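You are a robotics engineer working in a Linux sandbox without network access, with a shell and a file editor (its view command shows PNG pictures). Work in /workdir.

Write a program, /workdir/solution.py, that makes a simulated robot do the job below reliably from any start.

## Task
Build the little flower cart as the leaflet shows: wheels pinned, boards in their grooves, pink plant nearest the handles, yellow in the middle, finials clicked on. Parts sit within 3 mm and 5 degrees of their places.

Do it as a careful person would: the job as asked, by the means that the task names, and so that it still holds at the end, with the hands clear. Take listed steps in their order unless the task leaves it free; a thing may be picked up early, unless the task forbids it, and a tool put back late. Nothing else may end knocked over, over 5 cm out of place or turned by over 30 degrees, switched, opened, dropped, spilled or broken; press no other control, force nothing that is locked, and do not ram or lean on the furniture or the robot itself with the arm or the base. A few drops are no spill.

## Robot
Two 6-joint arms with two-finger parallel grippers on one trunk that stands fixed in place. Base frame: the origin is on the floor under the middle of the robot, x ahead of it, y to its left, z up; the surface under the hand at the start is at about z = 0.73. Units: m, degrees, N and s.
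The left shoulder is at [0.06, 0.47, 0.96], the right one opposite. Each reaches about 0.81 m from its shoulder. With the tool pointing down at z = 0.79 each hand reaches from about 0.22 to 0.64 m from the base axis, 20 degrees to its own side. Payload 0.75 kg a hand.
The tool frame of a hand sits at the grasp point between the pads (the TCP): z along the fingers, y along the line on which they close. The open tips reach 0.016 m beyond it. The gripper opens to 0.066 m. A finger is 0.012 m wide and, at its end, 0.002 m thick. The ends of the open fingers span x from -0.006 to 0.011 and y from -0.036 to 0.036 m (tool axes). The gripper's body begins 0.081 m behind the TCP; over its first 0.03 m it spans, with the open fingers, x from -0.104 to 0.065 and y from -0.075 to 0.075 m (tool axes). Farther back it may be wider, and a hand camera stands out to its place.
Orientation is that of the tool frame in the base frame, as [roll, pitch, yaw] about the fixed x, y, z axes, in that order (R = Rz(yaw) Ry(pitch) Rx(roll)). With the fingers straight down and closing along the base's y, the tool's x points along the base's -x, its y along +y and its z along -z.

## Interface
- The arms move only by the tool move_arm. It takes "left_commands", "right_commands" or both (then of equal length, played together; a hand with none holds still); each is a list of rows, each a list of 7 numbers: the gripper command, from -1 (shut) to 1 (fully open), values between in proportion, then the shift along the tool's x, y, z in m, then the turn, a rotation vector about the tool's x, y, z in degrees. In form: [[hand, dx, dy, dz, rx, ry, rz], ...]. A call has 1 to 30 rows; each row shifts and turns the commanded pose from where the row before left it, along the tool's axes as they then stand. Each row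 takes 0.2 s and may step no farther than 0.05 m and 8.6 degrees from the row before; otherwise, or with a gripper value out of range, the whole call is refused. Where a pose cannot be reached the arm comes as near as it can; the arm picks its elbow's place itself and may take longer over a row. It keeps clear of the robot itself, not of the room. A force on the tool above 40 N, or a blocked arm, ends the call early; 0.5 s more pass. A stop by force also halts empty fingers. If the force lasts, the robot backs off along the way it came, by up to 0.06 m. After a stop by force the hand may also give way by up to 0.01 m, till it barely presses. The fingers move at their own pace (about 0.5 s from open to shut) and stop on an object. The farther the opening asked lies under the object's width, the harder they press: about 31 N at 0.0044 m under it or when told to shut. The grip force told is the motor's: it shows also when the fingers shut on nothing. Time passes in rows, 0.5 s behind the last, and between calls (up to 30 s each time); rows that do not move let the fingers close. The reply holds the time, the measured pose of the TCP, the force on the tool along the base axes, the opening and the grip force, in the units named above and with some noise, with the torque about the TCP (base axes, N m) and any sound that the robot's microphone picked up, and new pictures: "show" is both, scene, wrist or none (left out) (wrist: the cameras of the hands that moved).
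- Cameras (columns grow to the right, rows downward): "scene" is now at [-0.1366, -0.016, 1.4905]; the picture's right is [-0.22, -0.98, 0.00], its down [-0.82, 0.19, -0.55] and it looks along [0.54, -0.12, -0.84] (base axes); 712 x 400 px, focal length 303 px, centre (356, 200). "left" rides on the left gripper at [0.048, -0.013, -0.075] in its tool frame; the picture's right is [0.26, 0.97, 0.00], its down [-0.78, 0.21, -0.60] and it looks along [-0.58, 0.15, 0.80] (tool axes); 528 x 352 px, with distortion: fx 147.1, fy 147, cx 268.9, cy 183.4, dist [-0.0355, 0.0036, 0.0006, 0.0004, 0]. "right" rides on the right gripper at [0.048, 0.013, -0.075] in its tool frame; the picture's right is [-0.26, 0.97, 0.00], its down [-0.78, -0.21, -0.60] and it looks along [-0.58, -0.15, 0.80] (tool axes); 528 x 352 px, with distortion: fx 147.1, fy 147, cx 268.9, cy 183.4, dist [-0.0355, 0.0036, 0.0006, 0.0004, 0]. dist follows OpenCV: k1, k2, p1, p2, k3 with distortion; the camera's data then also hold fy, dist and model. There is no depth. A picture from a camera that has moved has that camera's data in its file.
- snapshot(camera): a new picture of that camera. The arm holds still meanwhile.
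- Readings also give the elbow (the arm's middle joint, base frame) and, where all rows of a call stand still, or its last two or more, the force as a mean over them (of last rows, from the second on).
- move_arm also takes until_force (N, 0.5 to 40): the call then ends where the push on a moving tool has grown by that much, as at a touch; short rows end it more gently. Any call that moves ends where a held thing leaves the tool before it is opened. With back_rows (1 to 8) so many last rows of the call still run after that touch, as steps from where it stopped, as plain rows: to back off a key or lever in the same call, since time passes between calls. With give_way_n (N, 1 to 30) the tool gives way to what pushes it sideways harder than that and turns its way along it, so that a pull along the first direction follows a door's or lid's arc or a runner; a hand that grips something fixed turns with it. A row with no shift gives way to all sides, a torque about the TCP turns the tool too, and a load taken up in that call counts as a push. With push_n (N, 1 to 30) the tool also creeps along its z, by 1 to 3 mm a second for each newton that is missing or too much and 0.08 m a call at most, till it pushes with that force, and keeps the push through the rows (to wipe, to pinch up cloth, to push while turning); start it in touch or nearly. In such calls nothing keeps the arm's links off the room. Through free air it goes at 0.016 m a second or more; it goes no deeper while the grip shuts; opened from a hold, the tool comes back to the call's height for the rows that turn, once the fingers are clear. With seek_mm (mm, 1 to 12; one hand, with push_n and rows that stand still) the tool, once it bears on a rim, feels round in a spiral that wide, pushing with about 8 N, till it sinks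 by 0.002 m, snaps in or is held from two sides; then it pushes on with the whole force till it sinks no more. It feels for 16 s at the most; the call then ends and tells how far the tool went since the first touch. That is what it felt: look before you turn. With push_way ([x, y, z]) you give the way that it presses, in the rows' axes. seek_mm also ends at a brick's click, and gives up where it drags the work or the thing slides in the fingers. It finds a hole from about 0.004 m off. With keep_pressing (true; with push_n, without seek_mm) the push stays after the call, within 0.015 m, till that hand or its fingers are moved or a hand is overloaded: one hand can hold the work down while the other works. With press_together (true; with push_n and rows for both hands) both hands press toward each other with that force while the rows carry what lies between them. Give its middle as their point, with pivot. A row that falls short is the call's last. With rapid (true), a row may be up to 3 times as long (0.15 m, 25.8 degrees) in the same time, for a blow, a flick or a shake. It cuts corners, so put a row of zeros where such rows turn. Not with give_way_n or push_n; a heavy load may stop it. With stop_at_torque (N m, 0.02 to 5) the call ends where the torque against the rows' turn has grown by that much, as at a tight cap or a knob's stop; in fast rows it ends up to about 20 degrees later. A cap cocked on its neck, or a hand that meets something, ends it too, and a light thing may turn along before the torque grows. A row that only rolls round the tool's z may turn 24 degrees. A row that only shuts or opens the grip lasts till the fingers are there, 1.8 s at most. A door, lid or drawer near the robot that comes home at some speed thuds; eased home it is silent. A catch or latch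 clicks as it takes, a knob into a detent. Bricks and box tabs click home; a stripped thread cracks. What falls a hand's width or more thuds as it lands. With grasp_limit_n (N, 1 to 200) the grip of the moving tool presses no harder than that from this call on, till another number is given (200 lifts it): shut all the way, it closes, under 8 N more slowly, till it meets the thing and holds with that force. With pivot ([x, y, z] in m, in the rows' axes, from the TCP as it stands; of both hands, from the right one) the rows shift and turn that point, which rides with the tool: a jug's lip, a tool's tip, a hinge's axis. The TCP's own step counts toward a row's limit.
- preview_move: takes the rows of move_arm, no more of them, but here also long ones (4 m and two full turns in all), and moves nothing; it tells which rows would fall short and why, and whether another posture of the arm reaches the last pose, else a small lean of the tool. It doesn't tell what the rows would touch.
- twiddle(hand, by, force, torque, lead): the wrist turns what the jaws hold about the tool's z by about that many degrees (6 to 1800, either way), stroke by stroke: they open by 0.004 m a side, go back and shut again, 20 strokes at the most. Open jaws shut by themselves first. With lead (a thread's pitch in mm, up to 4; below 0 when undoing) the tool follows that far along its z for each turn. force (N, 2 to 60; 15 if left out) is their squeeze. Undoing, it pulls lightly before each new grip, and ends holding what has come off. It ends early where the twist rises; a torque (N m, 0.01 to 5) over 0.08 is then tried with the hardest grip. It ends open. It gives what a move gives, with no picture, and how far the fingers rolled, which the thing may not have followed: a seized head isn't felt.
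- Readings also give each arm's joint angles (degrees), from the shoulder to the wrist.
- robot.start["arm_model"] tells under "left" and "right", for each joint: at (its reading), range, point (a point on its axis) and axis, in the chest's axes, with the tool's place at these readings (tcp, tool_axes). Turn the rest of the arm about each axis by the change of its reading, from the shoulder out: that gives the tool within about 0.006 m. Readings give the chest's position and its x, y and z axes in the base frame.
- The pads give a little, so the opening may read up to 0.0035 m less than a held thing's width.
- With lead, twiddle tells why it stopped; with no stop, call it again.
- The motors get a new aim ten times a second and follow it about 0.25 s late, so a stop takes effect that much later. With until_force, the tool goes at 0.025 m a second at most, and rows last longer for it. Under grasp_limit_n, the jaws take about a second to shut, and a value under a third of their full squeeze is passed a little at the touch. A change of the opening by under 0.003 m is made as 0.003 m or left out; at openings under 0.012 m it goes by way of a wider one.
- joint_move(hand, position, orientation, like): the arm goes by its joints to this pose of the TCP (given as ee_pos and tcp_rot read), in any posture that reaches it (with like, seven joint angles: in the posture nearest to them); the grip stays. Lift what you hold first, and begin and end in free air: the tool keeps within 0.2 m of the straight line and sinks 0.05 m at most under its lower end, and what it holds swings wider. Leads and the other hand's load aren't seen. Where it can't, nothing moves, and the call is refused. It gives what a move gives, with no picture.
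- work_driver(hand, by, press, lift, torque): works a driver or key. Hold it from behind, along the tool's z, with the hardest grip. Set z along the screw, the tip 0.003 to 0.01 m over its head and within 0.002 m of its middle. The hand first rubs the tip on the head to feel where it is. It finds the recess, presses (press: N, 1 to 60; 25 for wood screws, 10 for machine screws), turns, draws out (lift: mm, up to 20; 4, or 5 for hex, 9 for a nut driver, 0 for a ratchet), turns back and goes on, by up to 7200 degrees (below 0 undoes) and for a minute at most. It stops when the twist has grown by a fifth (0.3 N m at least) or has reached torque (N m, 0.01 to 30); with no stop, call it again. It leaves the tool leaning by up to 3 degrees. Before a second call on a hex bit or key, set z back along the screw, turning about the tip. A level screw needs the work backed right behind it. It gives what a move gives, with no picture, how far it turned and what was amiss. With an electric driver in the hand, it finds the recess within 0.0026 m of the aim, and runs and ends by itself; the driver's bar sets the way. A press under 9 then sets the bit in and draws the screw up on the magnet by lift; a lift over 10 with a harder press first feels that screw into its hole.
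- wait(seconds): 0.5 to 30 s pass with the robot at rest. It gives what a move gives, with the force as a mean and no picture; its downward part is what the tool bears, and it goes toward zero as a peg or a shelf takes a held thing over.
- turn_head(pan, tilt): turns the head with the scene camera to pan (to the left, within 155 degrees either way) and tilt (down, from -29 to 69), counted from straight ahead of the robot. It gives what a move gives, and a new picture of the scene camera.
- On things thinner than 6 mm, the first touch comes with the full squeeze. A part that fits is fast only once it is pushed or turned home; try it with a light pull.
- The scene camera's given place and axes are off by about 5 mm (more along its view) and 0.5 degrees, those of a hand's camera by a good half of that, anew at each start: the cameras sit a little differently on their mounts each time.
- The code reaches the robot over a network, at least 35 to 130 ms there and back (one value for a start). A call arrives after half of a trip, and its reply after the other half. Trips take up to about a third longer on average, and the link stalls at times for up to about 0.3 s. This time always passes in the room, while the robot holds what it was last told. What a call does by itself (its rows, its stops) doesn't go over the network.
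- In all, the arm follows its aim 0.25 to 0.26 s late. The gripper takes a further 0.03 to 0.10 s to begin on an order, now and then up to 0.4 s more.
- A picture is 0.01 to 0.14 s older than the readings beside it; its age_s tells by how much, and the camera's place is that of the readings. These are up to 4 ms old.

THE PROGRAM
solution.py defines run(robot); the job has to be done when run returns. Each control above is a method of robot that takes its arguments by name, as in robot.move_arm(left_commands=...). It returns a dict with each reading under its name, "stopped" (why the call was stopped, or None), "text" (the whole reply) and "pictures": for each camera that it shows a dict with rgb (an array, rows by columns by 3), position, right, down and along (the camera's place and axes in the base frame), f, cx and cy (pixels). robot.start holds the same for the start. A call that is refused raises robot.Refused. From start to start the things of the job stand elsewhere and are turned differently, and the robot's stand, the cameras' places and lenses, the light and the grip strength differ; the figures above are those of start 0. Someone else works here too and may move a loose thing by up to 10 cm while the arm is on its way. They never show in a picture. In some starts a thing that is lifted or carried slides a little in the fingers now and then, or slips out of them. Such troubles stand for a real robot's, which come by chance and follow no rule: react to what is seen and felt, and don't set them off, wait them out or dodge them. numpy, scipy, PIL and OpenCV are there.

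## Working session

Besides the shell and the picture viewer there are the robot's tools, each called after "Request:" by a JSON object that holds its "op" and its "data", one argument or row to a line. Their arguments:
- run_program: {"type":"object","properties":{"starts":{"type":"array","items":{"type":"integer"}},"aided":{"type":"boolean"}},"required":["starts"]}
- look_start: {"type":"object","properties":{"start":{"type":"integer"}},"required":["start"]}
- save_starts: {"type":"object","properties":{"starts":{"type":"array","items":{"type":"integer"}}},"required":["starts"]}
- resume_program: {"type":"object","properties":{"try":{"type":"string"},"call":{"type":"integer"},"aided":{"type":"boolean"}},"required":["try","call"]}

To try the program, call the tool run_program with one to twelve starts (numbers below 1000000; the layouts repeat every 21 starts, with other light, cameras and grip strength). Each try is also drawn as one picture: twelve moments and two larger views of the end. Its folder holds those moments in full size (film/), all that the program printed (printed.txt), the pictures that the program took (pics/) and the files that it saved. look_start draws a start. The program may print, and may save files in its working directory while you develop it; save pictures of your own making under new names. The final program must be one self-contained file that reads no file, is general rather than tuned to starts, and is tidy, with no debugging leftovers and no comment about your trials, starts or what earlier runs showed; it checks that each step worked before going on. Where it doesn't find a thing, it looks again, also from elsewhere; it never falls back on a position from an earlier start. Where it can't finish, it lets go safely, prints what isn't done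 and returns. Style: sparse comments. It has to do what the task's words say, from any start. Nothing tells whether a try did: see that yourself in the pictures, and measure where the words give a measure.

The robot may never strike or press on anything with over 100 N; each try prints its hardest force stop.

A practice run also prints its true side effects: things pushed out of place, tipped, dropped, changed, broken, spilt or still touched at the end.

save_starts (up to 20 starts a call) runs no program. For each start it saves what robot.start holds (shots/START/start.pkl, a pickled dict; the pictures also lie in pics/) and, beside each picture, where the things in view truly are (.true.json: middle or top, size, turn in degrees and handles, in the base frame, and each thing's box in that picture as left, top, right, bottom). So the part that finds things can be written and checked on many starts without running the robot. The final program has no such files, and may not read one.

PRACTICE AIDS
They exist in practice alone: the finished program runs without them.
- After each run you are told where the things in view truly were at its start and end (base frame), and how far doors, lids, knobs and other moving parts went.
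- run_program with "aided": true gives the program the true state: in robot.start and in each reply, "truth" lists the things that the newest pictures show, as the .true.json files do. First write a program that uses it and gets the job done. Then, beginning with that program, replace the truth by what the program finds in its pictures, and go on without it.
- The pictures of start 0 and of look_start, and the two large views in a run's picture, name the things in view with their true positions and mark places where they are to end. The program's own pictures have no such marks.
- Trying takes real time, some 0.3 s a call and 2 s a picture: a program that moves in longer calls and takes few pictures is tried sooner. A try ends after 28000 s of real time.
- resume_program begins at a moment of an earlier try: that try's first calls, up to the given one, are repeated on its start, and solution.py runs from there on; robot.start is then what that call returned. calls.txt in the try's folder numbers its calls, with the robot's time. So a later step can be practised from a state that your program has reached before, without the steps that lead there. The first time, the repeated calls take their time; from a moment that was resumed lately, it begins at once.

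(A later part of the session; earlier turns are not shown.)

```bash
cd /workdir && cat dev/70_job.py
```

```text
# ---------------------------------------------------------------- the job

class Job(Eyes):
    def __init__(self, robot):
        super().__init__(robot)
        self.slots, self.station, self.checked, self.tugged = leaflet_steps(), None, False, np.zeros(3)

    def source(self, part):
        if part.held():
            return InHand(part.parent)
        out = EZ * 0.02
        if part.parent in self.racks:
            out[2] += part.parent.shape.high[2] + TABLE - put(part.pose(), part.shape.hull)[:, 2].min()
        elif part.parent:
            slot = min((s for s in self.slots if s.name == part.name), key=lambda s: np.linalg.norm(self.slot_site(part, s).T - part.pose(), axis=0)[3])
            out = self.slot_site(part, slot).out
        return Site(part, part.pose(), out, True)

    def zone(self, T):
        """The room that the cart and the work on it take up."""
        return Shape([box(UNKNOWN, (-168, 128), (-62, 62), (0, 100)), box(UNKNOWN, (-10, 90), (-130, 130), (0, 100))]), T

    def spots(self, part, keep_free, count):
        """Bare places on the table that are easy to reach, with their costs."""
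        points = np.c_[lattice(np.arange(24, 58, 2), np.arange(-40, 50, 2)) / 100, np.full(17 * 45, TABLE + 0.01)]
        bodies = Room(self.arms[0], [part], keep_free, True).bodies
        room = np.min([shape.distance(put(inv(T), points)) for shape, T in bodies], 0) - part.shape.radius
        cost = np.min([(np.linalg.norm(points[:, :2] - best, axis=1) / 0.12) ** 2 for best in ((0.33, 0.25), (0.33, -0.25), (0.22, 0))], 0)
        cost += (np.minimum(room - 0.04, 0) / 0.02) ** 2
        cost[room < 0.005] = np.inf
        spots = []
        while len(spots) < count and cost.min() < np.inf:
            spots.append((cost.min(), points[cost.argmin()] * (1, 1, 0)))
            cost[np.linalg.norm(points - points[cost.argmin()], axis=1) < 0.07] = np.inf
        return spots

    def resting_sites(self, part, keep_free, count):
        rests = part.kind.rests[part.name == 'wheel':1 + (part.name in ('wheel', 'finial') or part.pose()[2, 2] < 0.5 and 'plant' in part.name)]
        return [(cost, Site(part, T, EZ * 0.025), Site(part, T, EZ * 0.02, True))
                for cost, spot in self.spots(part, keep_free, count) for R, period in rests for yaw in range(0, period, 20)
                for T in [shifted(resting(part.shape, rz(yaw) @ R), spot)]]

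    def slot_site(self, part, slot):
        cart = self.cart.pose()
        return Site(part, cart @ slot.T, cart[:3, :3] @ slot.out * (slot.depth + slot.clear), slot=slot)

    def grip(self, move):
        """Closes the fingers on a part; returns the pose of the tool that was aimed at."""
        arm, part, grasp = move.arm, move.part, move.grasp
        base = part.parent if isinstance(part.parent, Part) else part

        def aim(back):
            return part.pose() @ move.turns[0] @ grasp.T @ pose((0, 0, -back))

        if not part.held():
            self.park(self.other(arm))
        arm.jaws(grasp.opening)
        self.go(arm, arm.reach(aim(grasp.back)))
        for back in (grasp.back - 0.02, 0):
            base.loosen(ON_TABLE / 8)
            sight = self.look(arm, part)
            if sight.presence(part) < (-0.1 if any(t.rides_on(base) for t in sight.found) else 0.4):
                part.inspected = base.inspected = False
                raise Trouble(f'the {part.name} is not where it was')
            arm.glide(aim(back))
        arm.grasp = grasp
        arm.jaws(grasp.width - 0.001 if part in self.racks else 0)
        if not -0.0045 < arm.gap - grasp.width < 0.003 + abs(grasp.skew) * 0.0003:
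            self.let_go(arm)
            part.inspected = False
            raise Trouble(f'missed the {part.name}')
        return aim(0)

    def take(self, move):
        arm, part, holder, aim = move.arm, move.part, move.part.parent, self.grip(move)
        d = offset(pose(PAD), inv(arm.pose()) @ aim @ pose(PAD)) * (1, 0, 1, 0, 1, 0)
        part.set(arm, nudged(pose(PAD), d) @ pose(-PAD) @ inv(move.grasp.held), sigmas((1, 0.3, 0.8), (1.5, 3, 1.5)), PAD)
        arm.load, part.dropped = part, False
        arm.servo.weigh(0.2 + 10 * part.shape.radius)
        for slot in self.slots:
            slot.part = None if slot.part is part else slot.part
        if holder in self.arms:
            self.let_go(holder)
            self.park(holder)
        elif holder:
            holder.loosen(ON_TABLE / 5)
        arm.glide(shifted(arm.pose(), move.source.out), 0.008, holder is None)

    def let_go(self, arm):
        arm.load = None
        arm.servo.weigh(0.02)
        arm.jaws(arm.grasp.opening)
        arm.glide(arm.pose() @ pose((0, 0, -arm.grasp.back)))

    def set_down(self, arm, goal):
        part = arm.load
        self.look(arm, part)
        for height in (0.007, 0.004, 0.0015, -0.001):
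            tool = shifted(goal, EZ * height) @ inv(part.T)
            arm.glide(tool, 0.008, height > 0.005)
            if arm.miss(tool, PAD)[2] < -0.002:
                break
        part.set(None, shifted(goal, (part.pose() - goal)[:3, 3] * (1, 1, 0)), ON_TABLE / 3)
        self.let_go(arm)
        self.look(arm, part)

    def carry(self, move):
        if move.arm.load is None:
            self.take(move)
        goal = move.target.T @ move.turns[1]
        self.go(move.arm, move.arm.reach(shifted(goal, move.target.out) @ inv(move.part.T)))
        return goal

    def best(self, routes):
        moves = cheapest(self.arms, routes)
        if moves is None:
            raise Trouble(f'no hand can get at the {routes[0][1][0][0].part.name}' if routes else 'the table is full')
        return moves[0]

    def set_aside(self, part, keep_free):
        self.inspect(part)
        source = self.source(part)
        move = self.best([(cost, [(source, site)]) for cost, site, _ in self.resting_sites(part, keep_free, 10)])
        self.set_down(move.arm, self.carry(move))

    def cart_ways(self, station):
        """Ways for the chassis to the station, turning either way round, early, late or all along."""
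        T = self.cart.pose()
        d, turning = offset(T, station)[:3], wrap(heading(station[:3, 0]) - heading(T[:3, 0]))
        for by, early in itertools.product((turning, turning - 360 * np.sign(turning)), (1, 0.3, 3)):
            if abs(by) < 215:
                steps = np.linspace(0, 1, 3 + int(abs(by) / 7 + np.linalg.norm(d) * 40))
                yield abs(by) * DEG + (early != 1) / 4, [pose(T[:3, 3] + d * k ** early, rz(by * k) @ T[:3, :3]) for k in steps]

    def large(self, besides):
        things = [t for t in self.world.solids() if t.shape.radius > 0.09 and t.parent is None and t is not besides]
        return [(t.shape, t.pose()) for t in things] + [(shape, pose()) for shape in self.world.strangers]

    def in_the_way(self, keep_free):
        return [part for part in self.loose()
                if part.found() and part.shape.radius < 0.09 and gaps(keep_free, part.middle()[None], part.shape.radius)[0] < 0.005]

    def choose_station(self):
        """The way, past the racks and the canopy, to where both hands can work on the cart."""
        fixed = self.large(self.cart)
        outline, zone, best = skin(CHASSIS, 0.03, 0)[:, :3], skin(self.zone(None)[0], 0.03, 0)[:, :3], (np.inf, None)
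        for x, y, yaw in itertools.product((0.35, 0.365, 0.38), (0, -0.01, 0.01, -0.02, 0.02, -0.04), (-90, -80, -100, -70, -110)):
            T = pose((x, y, TABLE), rz(yaw))
            for cost, way in self.cart_ways(T):
                cost += ((x - 0.35) / 0.02) ** 2 + (y / 0.025) ** 2 + ((yaw + 90) / 12) ** 2
                if cost < best[0]:
                    points = np.concatenate([put(U, outline) for U in way[1:]] + [put(T, zone)])
                    cost += (max(0.012 - gaps(fixed, points, 0).min(), 0) / 0.004) ** 2
                    best = min(best, (cost, way), key=lambda option: option[0])
        return best[1]

    def bring_cart(self):
        """Sets aside what stands in the way and shifts the chassis, just above the table, to where it is built."""
        self.overview()
        self.inspect(self.cart)
        way = self.choose_station()
        keep_free = [(CHASSIS, T) for T in way] + [self.zone(way[-1])]
        for part in self.in_the_way(keep_free):
            self.set_aside(part, keep_free)
        turning = sum(abs(offset(A, B)[5]) for A, B in zip(way, way[1:]))
        for leg in np.array_split(np.array(way[1:]), 1 + int(turning / DEG / 105)):
            lift = EZ * 0.005
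            move = self.best([(0, [(Site(self.cart, self.cart.pose(), lift, True), Site(self.cart, leg[-1], lift))])])
            self.take(move)
            for T in leg:
                move.arm.glide(shifted(T, lift) @ inv(self.cart.T), 0.02)
            self.set_down(move.arm, leg[-1])
        self.station = way[-1]

    def routes(self, parts, slot):
        """The ways to the slot: straight there, or with a new hold after a stop on the table or in the other pin hole."""
        routes, holes = [], [s for s in self.slots if s is not slot and s.name == slot.name == 'linch pin' and not s.filled()]
        for part in parts:
            source, target = self.source(part), self.slot_site(part, slot)
            routes.append((0, [(source, target)]))
            if part.shape.radius < 0.06 and 'board' not in part.name:
                stops = self.resting_sites(part, [self.zone(self.cart.pose())], 8)
                routes += [(4 + cost, [(source, down), (up, target)]) for cost, down, up in stops]
                for hole in (self.slot_site(part, s) for s in holes):
                    routes.append((8, [(source, hole), (hole, target)]))
                    routes += [(12 + cost, [(source, down), (up, hole), (hole, target)]) for cost, down, up in stops]
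        return routes

    def hand_over(self, part, slot):
        """Picks up a part that lies the wrong way and holds it out to the other hand; returns that hand's move."""
        if not part.held():
            source = self.source(part)
            self.take(self.best([(0, [(source, source)])]))
        giver, target, routes = part.parent, self.slot_site(part, slot), []
        for bearing, tilt, roll in itertools.product((60, 90, 120), (35, 50, 65), range(0, 360, 30)):
            tool = pose((0.38, 0, 1.02), rz(-bearing * np.sign(giver.shoulder[1])) @ ry(180 - tilt) @ rz(roll))
            if giver.strain(tool) < 10:
                routes.append((giver.strain(tool), [(Site(part, tool @ part.T, EZ * 0.005, True, giver=giver), target)]))
        move = self.best(routes)
        self.park(move.arm)
        self.go(giver, giver.reach(move.source.T @ inv(part.T)))
        part.unsettle()
        self.look(giver, part)
        return move

    def drag(self, part, goal):
        return [(0, [(Site(part, part.pose(), DRAGGED, True), Site(part, goal, DRAGGED, True))])]

    def swept(self, part, goal):
        return [(part.shape, T) for T in np.linspace(part.T, goal, 4)[1:]]

    def tug(self, part, goal):
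        """Drags a large thing over the table."""
        for other in self.in_the_way(self.swept(part, goal)):
            self.set_aside(other, self.swept(part, goal) + [self.zone(self.cart.pose())])
        by, move = offset(part.pose(), goal)[:3], self.best(self.drag(part, goal))
        self.grip(move)
        self.tugged = self.tugged + by * (part in self.racks)
        move.arm.glide(shifted(move.arm.pose(), by + DRAGGED), 0.008, False)
        part.set(None, shifted(part.T, by), ON_TABLE / 2)
        self.let_go(move.arm)
        self.look(move.arm, part)

    def tugs(self, part):
        """The places that a large thing can be dragged to, with their costs."""
        around, outline = self.large(part) + [self.zone(self.cart.pose())], skin(part.shape, 0.01, 0)[:, :3]
        least = min(gaps(around, put(part.T, outline), 0).min(), 0.004)
        for R in ROUND[::3]:
            for length in (0.025, 0.05, 0.075, 0.1):
                goal = shifted(part.T, R[:, 0] * length)
                if gaps(around, put(goal, outline), 0).min() < least:
                    break
                yield 0.5 + length / 0.04 + 1.5 * len(self.in_the_way(self.swept(part, goal))), goal

    def access(self, part, other=None, T=None):
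        """How hard a part is to get at, or would be with another thing at T."""
        other = other or self.head
        kept, other.T = other.T, T
        source = self.source(part)
        moves = cheapest(self.arms, [(0, [(source, source)])], 14)
        other.T = kept
        return moves[0].cost if moves else 99

    def clear_way(self, part):
        """Helps the hands get at a part: sets aside a small thing, or drags the wheel rack or the canopy."""
        options, rack = [(self.access(part) - 4.5, None)], self.racks[0]
        if options[0][0] < 1:
            return
        keep_free = [self.zone(self.cart.pose()), (Shape([Ball(UNKNOWN, (0, 0, 0), 120)]), pose(part.middle()))]
        for other in self.parts + [rack]:
            if not other.found() or np.linalg.norm(other.middle() - part.middle()) > other.shape.radius + 0.12:
                continue
            if other is not part and other.shape.radius < 0.06 and other.parent in (None, rack):
                options.append((self.access(part, other), functools.partial(self.set_aside, other, keep_free)))
            elif other is rack or other is self.canopy and other.parent is None:
                for cost, goal in sorted(self.tugs(other), key=lambda tug: tug[0]):
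                    bound = min(option[0] for option in options)
                    if cost < bound and (cost := cost + self.access(part, other, goal)) < bound and cheapest(self.arms, self.drag(other, goal)):
                        options.append((cost, functools.partial(self.tug, other, goal)))
        action = min(options, key=lambda option: option[0])[1]
        if action:
            action()

    def put_rack_back(self):
        self.inspect(self.racks[0])
        self.tug(self.racks[0], shifted(self.racks[0].T, -self.tugged))
        self.checked = False

    def fill(self, slot):
        self.glance()
        self.inspect(self.cart)
        slot.part = None
        for _ in range(5):
            fixed = [s.part for s in self.slots if s.filled() and (s is not self.slots[3] or slot is not self.slots[2])]
            parts = [p for p in self.parts if p.name == slot.name and p not in fixed]
            parts = [p for p in parts if p.held()] or [p for p in parts if p.rides_on(self.cart)] or parts
            for part in parts:
                self.inspect(part)
            part = parts[0]
            if not part.held():
                part = min(parts, key=self.access)
                self.clear_way(part)
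            moves = cheapest(self.arms, self.routes(parts, slot))
            if not moves and part.name.split()[-1] not in ('wheel', 'board', 'pole'):
                self.set_aside(part, [self.zone(self.cart.pose())])
                continue
            move = moves[0] if moves else self.hand_over(part, slot)
            goal = self.carry(move)
            if move.target.slot:
                return Fitting(self, move.arm, move.target.slot, move.turns[1]).run()
            self.set_down(move.arm, goal)
        raise Trouble(f'no good hold on the {slot.name}')

    def straddle(self, arm, finial):
        """Sets the slightly parted fingertips on a finial, with the bulk of the hand turned away from the other one."""
        def tool(R, height):
            return pose(finial.pose()[:3, 3] + EZ * (0.0095 + height), R) @ pose(-PAD)

        outward = unit(finial.pose()[:2, 3] - self.canopy.pose()[:2, 3])
        R = min((R @ ry(180) for R in ROUND), key=lambda R: arm.strain(tool(R, 0.03)) + 3 * max(R[:2, 0] @ outward, 0))
        arm.jaws(0.013)
        self.go(arm, arm.reach(tool(R, 0.03)))
        for height in (0.01, 0.002):
            self.cart.loosen(ON_TABLE / 10)
            sight = self.look(arm, finial)
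            if self.canopy not in sight.found or finial not in sight.found and sight.presence(finial) < 0:
                raise Trouble('a finial is not where it was')
            arm.glide(tool(R, height))
        return arm.reach(tool(R, 0))

    def click_finials(self):
        """Presses the finials till they snap. The rear one is held down meanwhile, or the cart would tip."""
        slots = self.slots[-2:]
        arms = sorted(self.arms, key=lambda arm: np.linalg.norm(slots[0].part.middle() - arm.shoulder))
        postures = [self.straddle(arm, slot.part) for arm, slot in zip(arms, slots)]
        for arm, posture, slot in zip(arms, postures, slots):
            snaps = self.world.snaps
            for newtons in range(3, 30, 3):
                if slot is slots[1] and 0.7 * newtons > holding:
                    holding += 3
                    arms[0].press(postures[0], holding)
                arm.press(posture, newtons)
                arm.call('wait', seconds=0.5)
                slot.fast |= self.world.snaps > snaps
                if slot.fast:
                    break
            if slot is slots[0]:
                holding = newtons
        for arm, posture in zip(arms[::-1], postures[::-1]):
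            with contextlib.suppress(Halted):
                arm.press(posture, 0)
            with contextlib.suppress(Halted):
                arm.jaws(0.03)
            arm.glide(shifted(arm.tool(posture), EZ * 0.03), free=False)
        if not all(slot.fast for slot in slots):
            raise Trouble('a finial has not clicked')

    def check(self):
        """Looks at the finished cart from both sides; a part that is plainly missing is fitted anew.

        The plants are in the shade by now, and were seen in place before.
        """
        evidence = np.zeros(len(self.slots))
        for side in self.cart.pose()[:3, 1] * [[1], [-1]]:
            sight = self.peer(put(self.cart.pose(), (0.02, 0, 0.08)), near=0.2, side=1.2 * side)
            if not sight or not any(part.rides_on(self.cart) for part in sight.found):
                self.cart.inspected = False
                raise Trouble('the cart is not where it was')
            evidence += [sight.presence(slot.part) for slot in self.slots]
        for slot in itertools.compress(self.slots, evidence < -0.2):
            if 'plant' not in slot.name and not self.sits(slot.part, slot.part.parent, slot.part.T, -0.3):
                raise Trouble(f'a {slot.name} has come off')
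        self.park_both()
        self.checked = True

    def astray(self):
        """Whether the cart has to be brought to its station, and can still be held by its tray."""
        if self.station is None or not self.cart.found():
            return True
        off = offset(self.station, self.cart.pose())
        return (np.linalg.norm(off[:2]) > 0.03 or abs(off[5]) > 15 * DEG) and not self.slots[7].filled()

    def undone(self):
        """What is left to do, in order, as (words, action)."""
        if not self.surveyed:
            yield 'finding the parts', self.survey
        if self.astray():
            yield 'bringing the chassis within reach', self.bring_cart
        for slot in self.slots:
            if not slot.filled():
                yield f'fitting a {slot.name}', functools.partial(self.fill, slot)
        if not all(slot.fast for slot in self.slots[-2:]):
            yield 'clicking the finials on', self.click_finials
        if np.linalg.norm(self.tugged) > 0.03:
            yield 'putting the wheel rack back', self.put_rack_back
        if not self.checked:
            yield 'the last check', self.check

    def recover(self):
        """Takes the hands away from the work and finds out how things stand."""
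        for arm in self.arms:
            arm.call('wait', seconds=1)
            with contextlib.suppress(Trouble):
                if arm.load:
                    arm.check_hold()
            if arm.pose()[2, 3] < TABLE + 0.27 and Room(arm).clearance([arm.posture()], arm.beads()) < 0.004:
                with contextlib.suppress(Trouble):
                    arm.glide(shifted(arm.pose(), EZ * 0.03) if arm.load else arm.pose() @ pose((0, 0, -0.03)), free=False)
        self.overview()

    def build(self):
        failures, told, troubled = collections.Counter(), set(), False
        while max(failures.values(), default=0) < 12:
            words, action = next(self.undone(), ('', None))
            if action is None:
                return
            try:
                (self.recover if troubled and self.surveyed else action)()
                troubled = False
            except (Trouble, ArithmeticError, ValueError) as trouble:
                if str(trouble) not in told:
                    print(f'Trouble with {words}: {trouble}')
                told.add(str(trouble))
                failures[words], troubled = failures[words] + (4 if isinstance(trouble, Missing) else 1), True

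    def give_up(self):
        """Sets down what the hands hold and takes them away."""
        for arm in self.arms:
            with contextlib.suppress(Trouble):
                if arm.load:
                    self.set_aside(arm.load, [])
            with contextlib.suppress(Trouble):
                self.park(arm)


def run(robot):
    job = Job(robot)
    job.build()
    left = [words for words, _ in job.undone()]
    if left:
        job.give_up()
    print('Not done: ' + ', '.join(left) if left else 'The flower cart is built.')
```

```bash
cd /workdir && cat dev/55_plan.py dev/65_fit.py
```

```text
# ---------------------------------------------------------------- keeping clear of things

def beads(xs, ys, zs, r):
    """Balls (x, y, z, r) that line the faces of a box given in mm."""
    grids = [np.linspace(lo + r, hi - r, int((hi - lo - 2 * r) / (1.6 * r)) + 2) for lo, hi in (xs, ys, zs)]
    points = np.array(list(itertools.product(*grids)))
    skin = ((points == points.min(0)) | (points == points.max(0))).any(1)
    return np.c_[points[skin], np.full(skin.sum(), r + 5)] * MM


def skin(shape, step, r):
    points = np.r_[shape.hull, shape.outline(EX, step)[0], shape.outline(EY, step)[0]]
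    points = points[np.unique(np.round(points / step * 2), axis=0, return_index=True)[1]]
    return np.c_[points, np.full(len(points), r)]


def finger_beads(shape):
    tip = skin(Shape(shape.solids[:1]), 0.005, 0)
    tip[:, 3] = 0.001 + 0.05 * (PAD[2] - tip[:, 2])
    return np.r_[tip, skin(Shape([Block(BLACK, (-40, -24, 27, *ys), (-81, -24, 27, *ys)) for ys in
                                  [np.sign(shape.centre[1]) * np.array([6, 27])]]), 0.012, 0.005)]


FINGER_BEADS = [finger_beads(shape) for shape in FINGERS]
PALM_BEADS = np.concatenate([beads(*sides, 11) for sides in PALM_BOXES] + [[(0, 0, z * MM, 0.046) for z in (-135, -165, -195)]])
OUTPOSTS = np.array([(3, -33, 16), (3, 33, 16), (0, -58, -45), (0, 58, -45), (0, -75, -90), (0, 75, -90), (-104, 0, -110),
                     (-70, 0, -135), (65, 0, -85), (-42, 0, -200), (42, 0, -200), (0, -42, -200), (0, 42, -200)]) * MM


def hand_beads(gap, load=None):
    """Balls that cover a hand opened so far, and its load (shape, pose in the tool)."""
    balls = [PALM_BEADS] + [b + (0, s * gap / 2, 0, 0) for s, b in zip((-1, 1), FINGER_BEADS)]
    if load:
        balls.append(skin(load[0], max(0.006, load[0].radius / 12), 0.001))
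        balls[-1][:, :3] = put(load[1], balls[-1][:, :3])
    return np.concatenate(balls)


def gaps(bodies, points, radii):
    """The distance (up to 3 cm) from each ball to the bodies."""
    least = np.full(len(points), 0.03) + radii
    low, high = points.min(0) - least.max(), points.max(0) + least.max()
    for shape, T in bodies:
        centre = put(T, shape.centre)
        if np.linalg.norm(centre - np.clip(centre, low, high)) < shape.radius:
            local = put(inv(T), points)
            k = np.flatnonzero(np.maximum(shape.low - local, local - shape.high).max(1) < least)
            least[k] = np.minimum(least[k], shape.distance(local[k]))
    return least - radii


class Room:
    """What one arm has to keep clear of. The other arm gets a wider berth, or the robot refuses to move."""

    def __init__(self, arm, without=(), more=(), alone=False):
        self.arm, world = arm, arm.world
        without = [arm, *without, *(world.arms if alone else ())]
        self.bodies = [(t.shape, t.pose()) for t in world.solids() if not any(map(t.rides_on, without))]
        self.bodies += [*more, *((shape, pose()) for shape in (BEYOND, *world.strangers)), *(() if alone else world.links(arm))]
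        self.limbs = [body for body in self.bodies if body[0] in (PALM, LINK, *FINGERS)]

    def clearance(self, postures, balls):
        points, radii = [], []
        for q in postures:
            _, places, T = chain(self.arm.shoulder, q)
            points += [put(T, balls[:, :3]), np.linspace(places[2], places[3], 8)]
            radii += [balls[:, 3], np.full(8, 0.05)]
        points, radii = np.concatenate(points), np.concatenate(radii)
        return min((points[:, 2] - radii).min() - TABLE, gaps(self.bodies, points, radii).min(),
                   gaps(self.limbs, points, radii + self.arm.world.berth).min())

    def between(self, a, b):
        n = int(max(np.linalg.norm((b - a) * LEVER) / 0.02, abs(b - a).max() / 6.5)) + 1
        return list(np.linspace(a, b, n + 1)[1:])

    def raised(self, q):
        """Postures like q with the hand backed off, higher up or drawn in."""
        _, places, T = chain(self.arm.shoulder, q)
        inward = unit((self.arm.shoulder - places[3]) * (1, 1, 0))
        shifts = [EZ * up + inward * back for up, back in ((0.05, 0), (0.05, 0.03), (0.11, 0.03), (0.11, 0.09), (0.18, 0.08), (0.22, 0.18))]
        for by in shifts + [-0.05 * T[:3, 2], 0.08 * inward]:
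            p = solve(self.arm.shoulder, shifted(T, by))
            if p[2] > LOWEST[2] - 5:
                yield np.clip(np.r_[p[:3], q[3:] if abs(p[3] - q[3]) > 40 else p[3:]], LOWEST - 5, HIGHEST + 3)

    def route(self, goal, balls, effort):
        """Postures from here to the goal that keep well clear, or None. Trees are grown from both ends till they meet."""
        ends, rng = (self.arm.posture(), goal), np.random.default_rng(0)
        gap = [self.clearance([q], balls) for q in ends]

        def far(a, b):
            return np.linalg.norm((a - b) * LEVER)

        def free(a, b):
            steps = self.between(a, b)
            return all(self.clearance([q], balls) > min(0.02, *(g - 0.002 + 0.08 * far(q, end) for end, g in zip(ends, gap)))
                       for _, q in sorted(enumerate(steps), key=lambda step: (step[0] * 0.618 + 0.5) % 1))

        trees = [[[end]] + [[end, q] for q in self.raised(end) if free(end, q)] for end in ends]
        pairs = sorted(itertools.product(*trees), key=lambda pair: sum(map(far, pair[0] + pair[1][:0:-1], pair[0][1:] + pair[1][::-1])))
        for i in range(effort):
            for out, back in pairs:
                if free(out[-1], back[-1]):
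                    way, postures = out + back[::-1], []
                    while len(way) > 1:
                        k = next(k for k in range(len(way) - 1, 0, -1) if k == 1 or free(way[0], way[k]))
                        postures, way = postures + self.between(way[0], way[k]), way[k:]
                    return postures
            mine, others, pairs = trees[i % 2], trees[1 - i % 2], []
            twig = mine[int(len(mine) * rng.random() ** 0.6)]
            q = twig[-1] + rng.random() * (rng.normal(size=6) * (12, 12, 18, 20, 18, 30) + (0, -10, 5, 0, 0, 0) + 0.2 * (ends[1 - i % 2] - twig[-1]))
            q = np.clip(q, LOWEST, HIGHEST)
            if chain(self.arm.shoulder, q)[1][3, 0] > 0.1 and free(twig[-1], q):
                mine.append(twig + [q])
                pairs = [(mine[-1], min(others, key=lambda other: far(other[-1], q)))[::1 - 2 * (i % 2)]]
        return None


# ---------------------------------------------------------------- ways to hold the parts

ROUGH = 5  # the least cost of a hold that is good only for moving a part about on the table


def pinch(point, closing, approach, depth):
    """The tool's pose with its fingertips `depth` mm beyond a point."""
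    y, z = unit(closing), unit(approach)
    R = np.stack([cross(y, z), y, z], 1)
    return pose((np.array(point) + z * depth) * MM - R @ PAD, R)


class Grasp:
    """T is the tool's pose on the part. With skew, the fingers come at a slant and the part rights itself in them."""

    def __init__(self, T, width, spare, cost=0.0, skew=0):
        self.held, self.width, self.opening, self.skew = T, width * MM, min(width + spare, 66) * MM, skew
        self.T = T @ pose(PAD) @ pose(R=rx(skew)) @ pose(-PAD)
        self.cost, self.rough = cost + (skew / 14) ** 2, cost >= ROUGH


class Kind:
    """A sort of part: how it can lie, its grasps, the turns that leave it the same, and the points that go in first."""

    def __init__(self, shape, rests, grasps=(), turns=(np.eye(3),), tips=()):
        self.shape, self.rests, self.grasps, self.tips = shape, rests, grasps, np.multiply(tips, MM)
        for g in grasps:
            points = put(inv(g.held), skin(shape, 0.008, 0)[:, :3])
            g.back = PAD[2] + 0.012 - points[np.linalg.norm(points[:, :2], axis=1) < 0.025, 2].min(initial=-0.012)
        self.turns, self.costs = np.array([pose(R=R) for R in turns]), np.array([g.cost for g in grasps])
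        self.balanced = np.array([abs(put(g.held, PAD)[0]) < 0.06 for g in grasps], bool)
        self.fine = self.balanced & np.array([not g.rough for g in grasps], bool)
        taking, holding, self.backing = (np.reshape(poses, (-1, 1, 4, 4)) for poses in (
            [g.T for g in grasps], [g.held for g in grasps], [pose((0, 0, -g.back)) for g in grasps]))
        self.taking, self.holding = self.turns @ taking, self.turns @ holding


def leaning(point, width, spare, depth, tilts, cost=0.0, skews=(0,), turned=np.eye(3), blind=0.25):
    """Pinches from above; `blind` is the cost of a tilt that puts the camera right over the part."""
    return [Grasp(pinch(point, turned @ EY, turned @ ry(tilt) @ -EZ, depth), width, spare, cost + blind * max(1 - abs(tilt - 30) / 35, 0), skew)
            for tilt in tilts for skew in skews]


def end_on(low, high):
    return Grasp(pinch((0, 0, (low + high) / 2), EZ, -EX, 2), high - low, 12, ROUGH)


ROUND, HALF, UPRIGHT = [rz(a) for a in range(0, 360, 10)], [rz(0), rz(180)], np.eye(3)
TILTS = (0, 15, -15, 30, -30, 42, -42, 55, -55)
ANY_TILT = [*range(-64, 65, 8), *(s * tilt for tilt in range(72, 150, 10) for s in (1, -1))]
SKEWS = (0, 8, -8, 14, -14, 20, -20)


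def board_kind(shape, off_middle, near_end):
    """Held by its faces; one that lies flat is first taken by its edges."""
    grasps = [g for x in (0, off_middle, -off_middle) for g in leaning((x, 0, 12), 6, 18, 4, TILTS[:7], (x * MM / shape.high[0]) ** 2 * 2)]
    grasps += [g for s in (1, -1) for g in leaning((s * near_end, 0, 0), 38, 14, 1.2, TILTS[:5], 1, (0, 14, -14), rx(90))]
    return Kind(shape, [(rx(90), 180), (UPRIGHT, 180)], grasps, HALF + [R @ rx(180) for R in HALF],
                [(s * shape.high[0] / MM, 0, -19) for s in (-1, 1)])


KINDS = {
    'wheel rack': Kind(WHEEL_RACK, [(UPRIGHT, 360)], [g for a in (0, 180) for g in leaning((-30, 0, 22), 51, 5, 1, TILTS[:7], turned=rz(a))]
                       + [g for a in (0, 180) for x in (-26, -45, -64) for y in (-42.2, 42.2)
                          for g in leaning((x, y, 22), 15.5, 6, 1, TILTS[:7], 0.5, (0, 14, -14, 22, -22, 30, -30), rz(a))]),
    'board rack': Kind(BOARD_RACK, [(UPRIGHT, 360)]),
    'chassis': Kind(CHASSIS, [(UPRIGHT, 360)], [g for x in (-26.5, 26.5) for a in (90, -90)
                                                for g in leaning((x, 0, 60), 17, 18, 1, TILTS[:7], turned=rz(a))]),
    'wheel': Kind(WHEEL, [(rx(12), 360), (rx(90), 180)], [Grasp(pinch((33, 0, 0), EZ, -EX, 2.5), 8, 18, skew=s) for s in SKEWS[:5]]
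                  + leaning((0, 0, 8), 22, 16, 2, TILTS[:3], 1),
                  ROUND + [R @ rx(180) for R in ROUND], [(0, 0, -11), (0, 0, 11)]),
    'linch pin': Kind(PIN, [(ry(90), 360), (rx(180), 1)], leaning((0, 0, 9), 12, 10, 2, ANY_TILT, blind=2) + [end_on(-18.5, 16.5)]
                      + [g for a in (40, -40, 140, -140) for g in leaning((0, 0, 8), 18.5, 10, 2, (37, -37, 50, -50), ROUGH, turned=rx(a) @ ry(90))],
                      ROUND, [(0, 0, -19)]),
    'side board': board_kind(SIDE_BOARD, 25, 45),
    'tail board': board_kind(TAIL_BOARD, 20, 28),
    'pole': Kind(POLE, [(UPRIGHT, 1), (ry(90), 360)],
                 leaning((0, 0, 110), 10, 18, 4, TILTS) + leaning((0, 0, 80), 10, 14, 2, ANY_TILT, 1), ROUND, [(0, 0, 0)]),
    'canopy': Kind(CANOPY, [(UPRIGHT, 180)], [g for x in (0, 25, -25, 45, -45) for g in leaning((x, 0, 43), 18, 20, 1.5, TILTS[:7], (x / 50) ** 2, SKEWS)]
                   + [g for x in (65, -65, 95, -95) for g in leaning((x, 0, 43), 18, 16, 1, TILTS[:5], 0, (20, -20, 26, -26))],
                   HALF, [(-109, 0, 33), (109, 0, 33)]),
    'finial': Kind(FINIAL, [(ry(81), 360), (UPRIGHT, 1)], leaning((0, 0, 3), 18, 12, 3, ANY_TILT) + [end_on(-12, 12)], ROUND, [(0, 0, -12)]),
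    **{name + ' plant': Kind(shape, [(UPRIGHT, 1), (ry(90), 360)],
                             leaning((0, 0, 38), 46, 20, 2, (*TILTS, 68, -68, 85, -85, 110, -110), blind=5), ROUND, [(0, 0, 0)])
       for name, shape in PLANTS.items()}}


class Slot:
    """A part's place on the chassis (mm). It goes in against the direction `out`, by `depth` from the first touch,
    and finds its way in from `play` off; on its way there it keeps `clear` above that. It is home within `slack`."""

    def __init__(self, name, place, depth, play, clear=12, R=UPRIGHT, out=EZ, slack=1.8):
        self.name, self.T, self.out = name, pose(np.multiply(place, MM), R), out
        self.depth, self.play, self.clear, self.slack = depth * MM, play * MM, clear * MM, slack * MM
        self.part, self.fast, self.redone = None, False, 0

    def filled(self):
        return self.part is not None and self.part.parent is not None and not self.part.held()


def leaflet_steps():
    sides = (-1, 1)
    return [*(Slot('wheel', (40, s * 62.2, 39), 40.8, 3, 8, rx(90), s * EY, 0.8) for s in sides[::-1]),
            *(Slot('linch pin', (40, s * 80.8, 45), 19, 0.5) for s in sides),
            Slot('tail board', (-90, 0, 75), 34, 0.4, R=rz(90)),
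            *(Slot('side board', (0, s * 42, 75), 34, 0.4) for s in sides),
            *(Slot(name + ' plant', (x, 0, 56), 8, 1.8, 45) for name, x in zip(PLANTS, (-53, 0, 53))),
            *(Slot('pole', (s * 109, 0, 56), 24, 1.5, 30) for s in sides),
            Slot('canopy', (0, 0, 153), 24, 1.8),
            *(Slot('finial', (s * 109, 0, 214), 8, 1.4, slack=2.8) for s in sides)]


# ---------------------------------------------------------------- choosing arm and grasp

DRAGGED = EZ * MM


class Site:
    """A pose at which a part is taken or put; `out` is the shift that takes it clear of there.

    A hold far off the middle will do only where the part is dragged. The giver is the arm that holds it out.
    """

    def __init__(self, part, T, out, taking=False, slot=None, giver=None):
        self.part, self.T, self.out, self.slot, self.giver = part, T, out, slot, giver
        self.tools = T @ (part.kind.taking if taking else part.kind.holding)
        self.stops = np.array([self.tools, self.tools @ part.kind.backing, pose(out) @ self.tools])
        self.costs, self.checked = {}, set()

    def cost(self, arm):
        """For each grasp and turn; what the hand would hit counts only once it is checked."""
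        if arm not in self.costs:
            self.costs[arm] = np.full(self.tools.shape[:2], np.inf)
            kind = self.part.kind
            apt = kind.fine if self.slot else kind.balanced | (self.out is DRAGGED)
            down = (self.tools[..., 2, 2] < -0.35) & apt[:, None] & (arm is not self.giver)
            self.costs[arm][down] = arm.strain(self.stops[:, down]).mean(0)
        return self.costs[arm]

    def check(self, arm, g, turn):
        if (arm, g, turn) in self.checked:
            return True
        self.checked.add((arm, g, turn))
        part, grasp = self.part, self.part.kind.grasps[g]
        at, backed, lifted = arm.postures(self.stops[:, g, turn])
        itself = [(t.shape, self.T @ inv(part.pose()) @ t.pose()) for t in arm.world.solids()
                  if t.rides_on(part) and (t is not part or t.shape not in (CHASSIS, WHEEL) and self.out is not DRAGGED)]
        if self.giver:
            itself += self.giver.bodies(self.T @ inv(part.T))
        gap = min(Room(arm, [part], itself, True).clearance(np.linspace(at, backed, 3), hand_beads(grasp.opening)),
                  Room(arm, [part], (), True).clearance(np.linspace(at, lifted, 4)[1:], hand_beads(grasp.width)))
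        self.costs[arm][g, turn] += np.inf if gap < -0.001 else (max(0.004 - gap, 0) / 0.003) ** 2
        return False


class InHand(Site):
    def __init__(self, arm):
        self.part, self.holder = arm.load, arm

    def cost(self, arm):
        return np.array([[0 if arm is self.holder and g is arm.grasp else np.inf] for g in self.part.kind.grasps])

    def check(self, arm, g, turn):
        return True


class Move:
    """The cheapest way for an arm to bring a part from one site to another."""

    def __init__(self, arm, source, target):
        self.arm, self.source, self.target, self.part = arm, source, target, source.part
        kind, tables = self.part.kind, (source.cost(arm), target.cost(arm))
        costs = kind.costs + tables[0].min(1) + tables[1].min(1)
        self.g = costs.argmin()
        self.cost, self.grasp, self.picks = costs[self.g], kind.grasps[self.g], [t[self.g].argmin() for t in tables]
        self.turns = kind.turns[self.picks]

    def checked(self):
        return all(site.check(self.arm, self.g, turn) for site, turn in zip((self.source, self.target), self.picks))


def cheapest(arms, routes, limit=40):
    """The moves of the best among routes (extra cost, [(source, target), ...]), or None."""
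    heap = sorted((extra, i) for i, (extra, _) in enumerate(routes))
    while heap:
        bound, i = heapq.heappop(heap)
        moves = [min((Move(arm, *leg) for arm in arms), key=lambda m: m.cost) for leg in routes[i][1]]
        cost = routes[i][0] + sum(m.cost for m in moves)
        if cost <= bound + 1e-9 and all(m.checked() for m in moves):
            return moves
        if cost < limit:
            heapq.heappush(heap, (cost, i))
    return None


def viewpoints(arm, target, near, far):
    """Poses of the tool whose camera shows a point past the fingers, with the directions of view and the distances."""
    rng, n = np.random.default_rng(2), 6000
    R = Rotation.from_euler('ZYZ', rng.random((n, 3)) * (360, 75, 360) + (0, 105, 0), degrees=True).as_matrix()
    down, distance = rng.uniform(5, 62, n) * DEG, rng.uniform(near, far, n)
    ray = unit(np.c_[-np.sin(down), rng.uniform(-0.6, 0.6, n) * down, np.cos(down)])
    tools = np.tile(np.eye(4), (n, 1, 1))
    tools[:, :3, :3] = R
    tools[:, :3, 3] = target - np.einsum('nij,nj->ni', R, arm.mount[:3, 3] + ray * distance[:, None])
    return tools, np.einsum('nij,nj->ni', R, ray), distance


# ---------------------------------------------------------------- putting a part into its place

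class Fitting:
    """Brings the part that an arm holds into its slot. Places are told as shifts of the part's tips from home."""

    def __init__(self, job, arm, slot, spin):
        self.job, self.arm, self.slot, self.part, self.cart = job, arm, slot, arm.load, job.cart
        self.base = job.canopy if slot.name == 'finial' else job.cart
        self.home = slot.T @ spin
        if self.base is not job.cart:
            self.home = pose((np.sign(self.base.T[0, 0] * slot.T[0, 3]) * 0.109, 0, 0.061), self.base.T[:3, :3].T) @ spin
        self.out, self.tips, self.cameras = slot.out, put(self.home, self.part.kind.tips), [arm]
        self.shifts = self.locate()

    def locate(self):
        return put(inv(self.base.pose()) @ self.part.pose(), self.part.kind.tips) - self.tips

    def across(self, shifts):
        return np.linalg.norm(shifts - (shifts @ self.out)[..., None] * self.out, axis=-1)

    def tool(self, shifts):
        shifts, span, middle = np.broadcast_to(shifts, self.tips.shape), self.tips[-1] - self.tips[0], self.tips.mean(0)
        d = np.r_[shifts.mean(0), cross(span, shifts[-1] - shifts[0]) / max(span @ span, 1e-9)]
        return self.base.pose() @ nudged(pose(middle), d) @ pose(-middle) @ self.home @ inv(self.part.T)

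    def doubt(self):
        T, spread, out = self.part.pose(), self.part.doubt(self.base), self.base.pose()[:3, :3] @ self.out
        tips = [(np.eye(3) - 0.6 * np.outer(out, out)) @ carried(T, pose(p))[:3] for p in put(T, self.part.kind.tips)]
        return np.sqrt(np.mean([np.trace(M @ spread @ M.T) for M in tips]))

    def watch(self):
        """Brings the free hand to where its camera tells most."""
        job, arm, other = self.job, self.arm, self.job.other(self.arm)
        tools = [self.tool(self.out * h) for h in (self.slot.depth, 0)] + [self.tool(0) @ pose((0, 0, -arm.grasp.back))]
        moving = [body for T in tools for body in arm.bodies(T)]
        target = put(self.base.pose(), self.tips.mean(0) + self.out * (self.slot.depth + 0.008))
        views = job.views(other, target, 0.1, 0.3, Room(other, more=moving), lambda ways: -2 * ways[:, 2])
        rated = [(job.foresee(other, q, (self.base, self.part), self.doubt) / 0.0001 + cost / 6, i) for i, (cost, q) in enumerate(views)]
        for rating, i in sorted(rated):
            helps = rating - views[i][0] / 6 < 0.85 * self.doubt() / 0.0001
            way = helps and job.route(other, views[i][1], moving, 60)
            if way:
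                other.follow(way)
                self.cameras.append(other)
                return

    def measure(self, touched=False):
        """Looks at the part and the cart. A touch may have shifted or tipped the cart and turned the part in the fingers."""
        self.arm.check_hold()
        self.cart.loosen(sigmas((2.5, 2.5, 0.5), (1.5, 0.7, 1.2)) if touched else ON_TABLE / 20)
        if touched:
            self.part.loosen(sigmas((0.5, 0.05, 0.5), (0.5, 2, 0.5)), PAD)
        seen, group = False, self.job.group(self.cart)
        for arm in self.cameras:
            sight = self.job.sight(arm)
            seen |= bool(sight.fit(*group, doubting=[self.cart]))
            sight.fit(self.part, doubting=[self.part])
        self.shifts = self.locate()
        if touched:
            self.cart.level()
        if not seen:
            self.cart.inspected = False
            raise Trouble('the cart is not where it was')

    def gates(self):
        """For each stage of the way in: the tips' shifts at the first touch, and the tips that touch."""
        mouth = np.tile(self.out * self.slot.depth, (len(self.tips), 1))
        if 'board' not in self.slot.name:
            return [(mouth, np.ones(len(mouth), bool))]
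        along, lead = unit(self.tips[1] - self.tips[0]), 0.008 * self.out
        return [(mouth + 0.001 * along + [0 * lead, lead], np.array([True, False])),
                (mouth - 0.0004 * along - [lead, 0 * lead], np.array([False, True]))]

    def entries(self, mouth, leading):
        """Taps the leading tips at the opening, farther and farther off the aim; yields whenever they go in."""
        arm, slot = self.arm, self.slot
        for attempt in range(24):
            aside = rz(137.5 * attempt)[:2, 0] * slot.play * 0.6 * np.sqrt(attempt % 12)
            goal = mouth + np.outer(leading, frame(self.out)[:, :2] @ aside)
            arm.glide(self.tool(goal + self.out * 0.004))
            self.measure()
            for again in range(6):
                for height in (0.004, 0.0027, 0.0014)[again == 0:]:
                    arm.glide(self.tool(goal + self.out * height))
                if self.across(self.locate() - goal)[leading].max() < max(slot.play / 2.5, 0.0003) * (1 + again / 4):
                    break
            for height in (-0.001, -0.004):
                arm.glide(self.tool(goal + self.out * height), free=False)
            self.measure(True)
            if ((self.shifts - mouth) @ self.out)[leading].max() < -0.002 and self.across(self.shifts - mouth)[leading].max() < 0.004:
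                yield
        raise Trouble(f'the {slot.name} does not go in')

    def height(self):
        return (self.shifts @ self.out).max()

    def push_home(self):
        """Whether the part goes all the way in, or so far that it drops home when let go."""
        wheel, heights = self.slot.name == 'wheel', [np.inf, np.inf, self.height()]
        while heights[-1] > self.slot.slack:
            if len(heights) > 10 or heights[-3] - heights[-1] < 0.001 and not wheel:
                return heights[-1] < (0.0013 if wheel else 0.0035)
            self.arm.glide(self.tool(self.out * max(heights[-1] - 0.022, -0.0007 if wheel else 0.0004)), 0.005, False)
            self.measure(True)
            heights.append(self.height())
        return True

    def release(self):
        job, part, slot = self.job, self.part, self.slot
        axial = (self.shifts @ self.out).mean() if slot.name == 'wheel' else 0
        part.set(self.base, shifted(self.home, self.out * axial), sigmas(0.6, min(0.003 / part.shape.radius ** 2, 2)))
        slot.part, slot.fast, part.last_seen = part, False, part.middle()
        job.let_go(self.arm)
        self.cart.loosen(ON_TABLE / 5)
        evidence = sum(job.look(arm, part).presence(part) for arm in self.cameras)
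        job.park(job.other(self.arm))
        if evidence < 0.15 and not job.sits(part, self.base, part.T):
            raise Trouble(f'the {slot.name} has not stayed in its place')
        self.shifts = self.locate()
        if self.height() > slot.slack + 0.0009 and slot.redone < 2:
            slot.part, slot.redone = None, slot.redone + 1
            raise Trouble(f'the {slot.name} is not home')

    def run(self):
        self.part.loosen(sigmas((1, 0.05, 1), (0.3, 3, 0.3)), PAD)
        self.cart.loosen(ON_TABLE / 5)
        for rider in self.job.group(self.cart)[1:]:
            rider.loosen(sigmas(0.3, 0.2))
        self.job.look(self.arm, self.part)
        if self.doubt() > self.slot.play / 2.5:
            self.watch()
        self.measure()
        try:
            *first, last = (self.entries(*gate) for gate in self.gates())
            for entries in first:
                next(entries)
            if not any(self.push_home() for _ in itertools.islice(last, 4)):
                raise Trouble(f'the {self.slot.name} sticks')
        except Trouble:
            if self.arm.load:
                self.arm.check_hold()
                self.arm.glide(self.tool(self.out * (self.slot.depth + self.slot.clear)), 0.005, False)
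            raise
        self.release()
```

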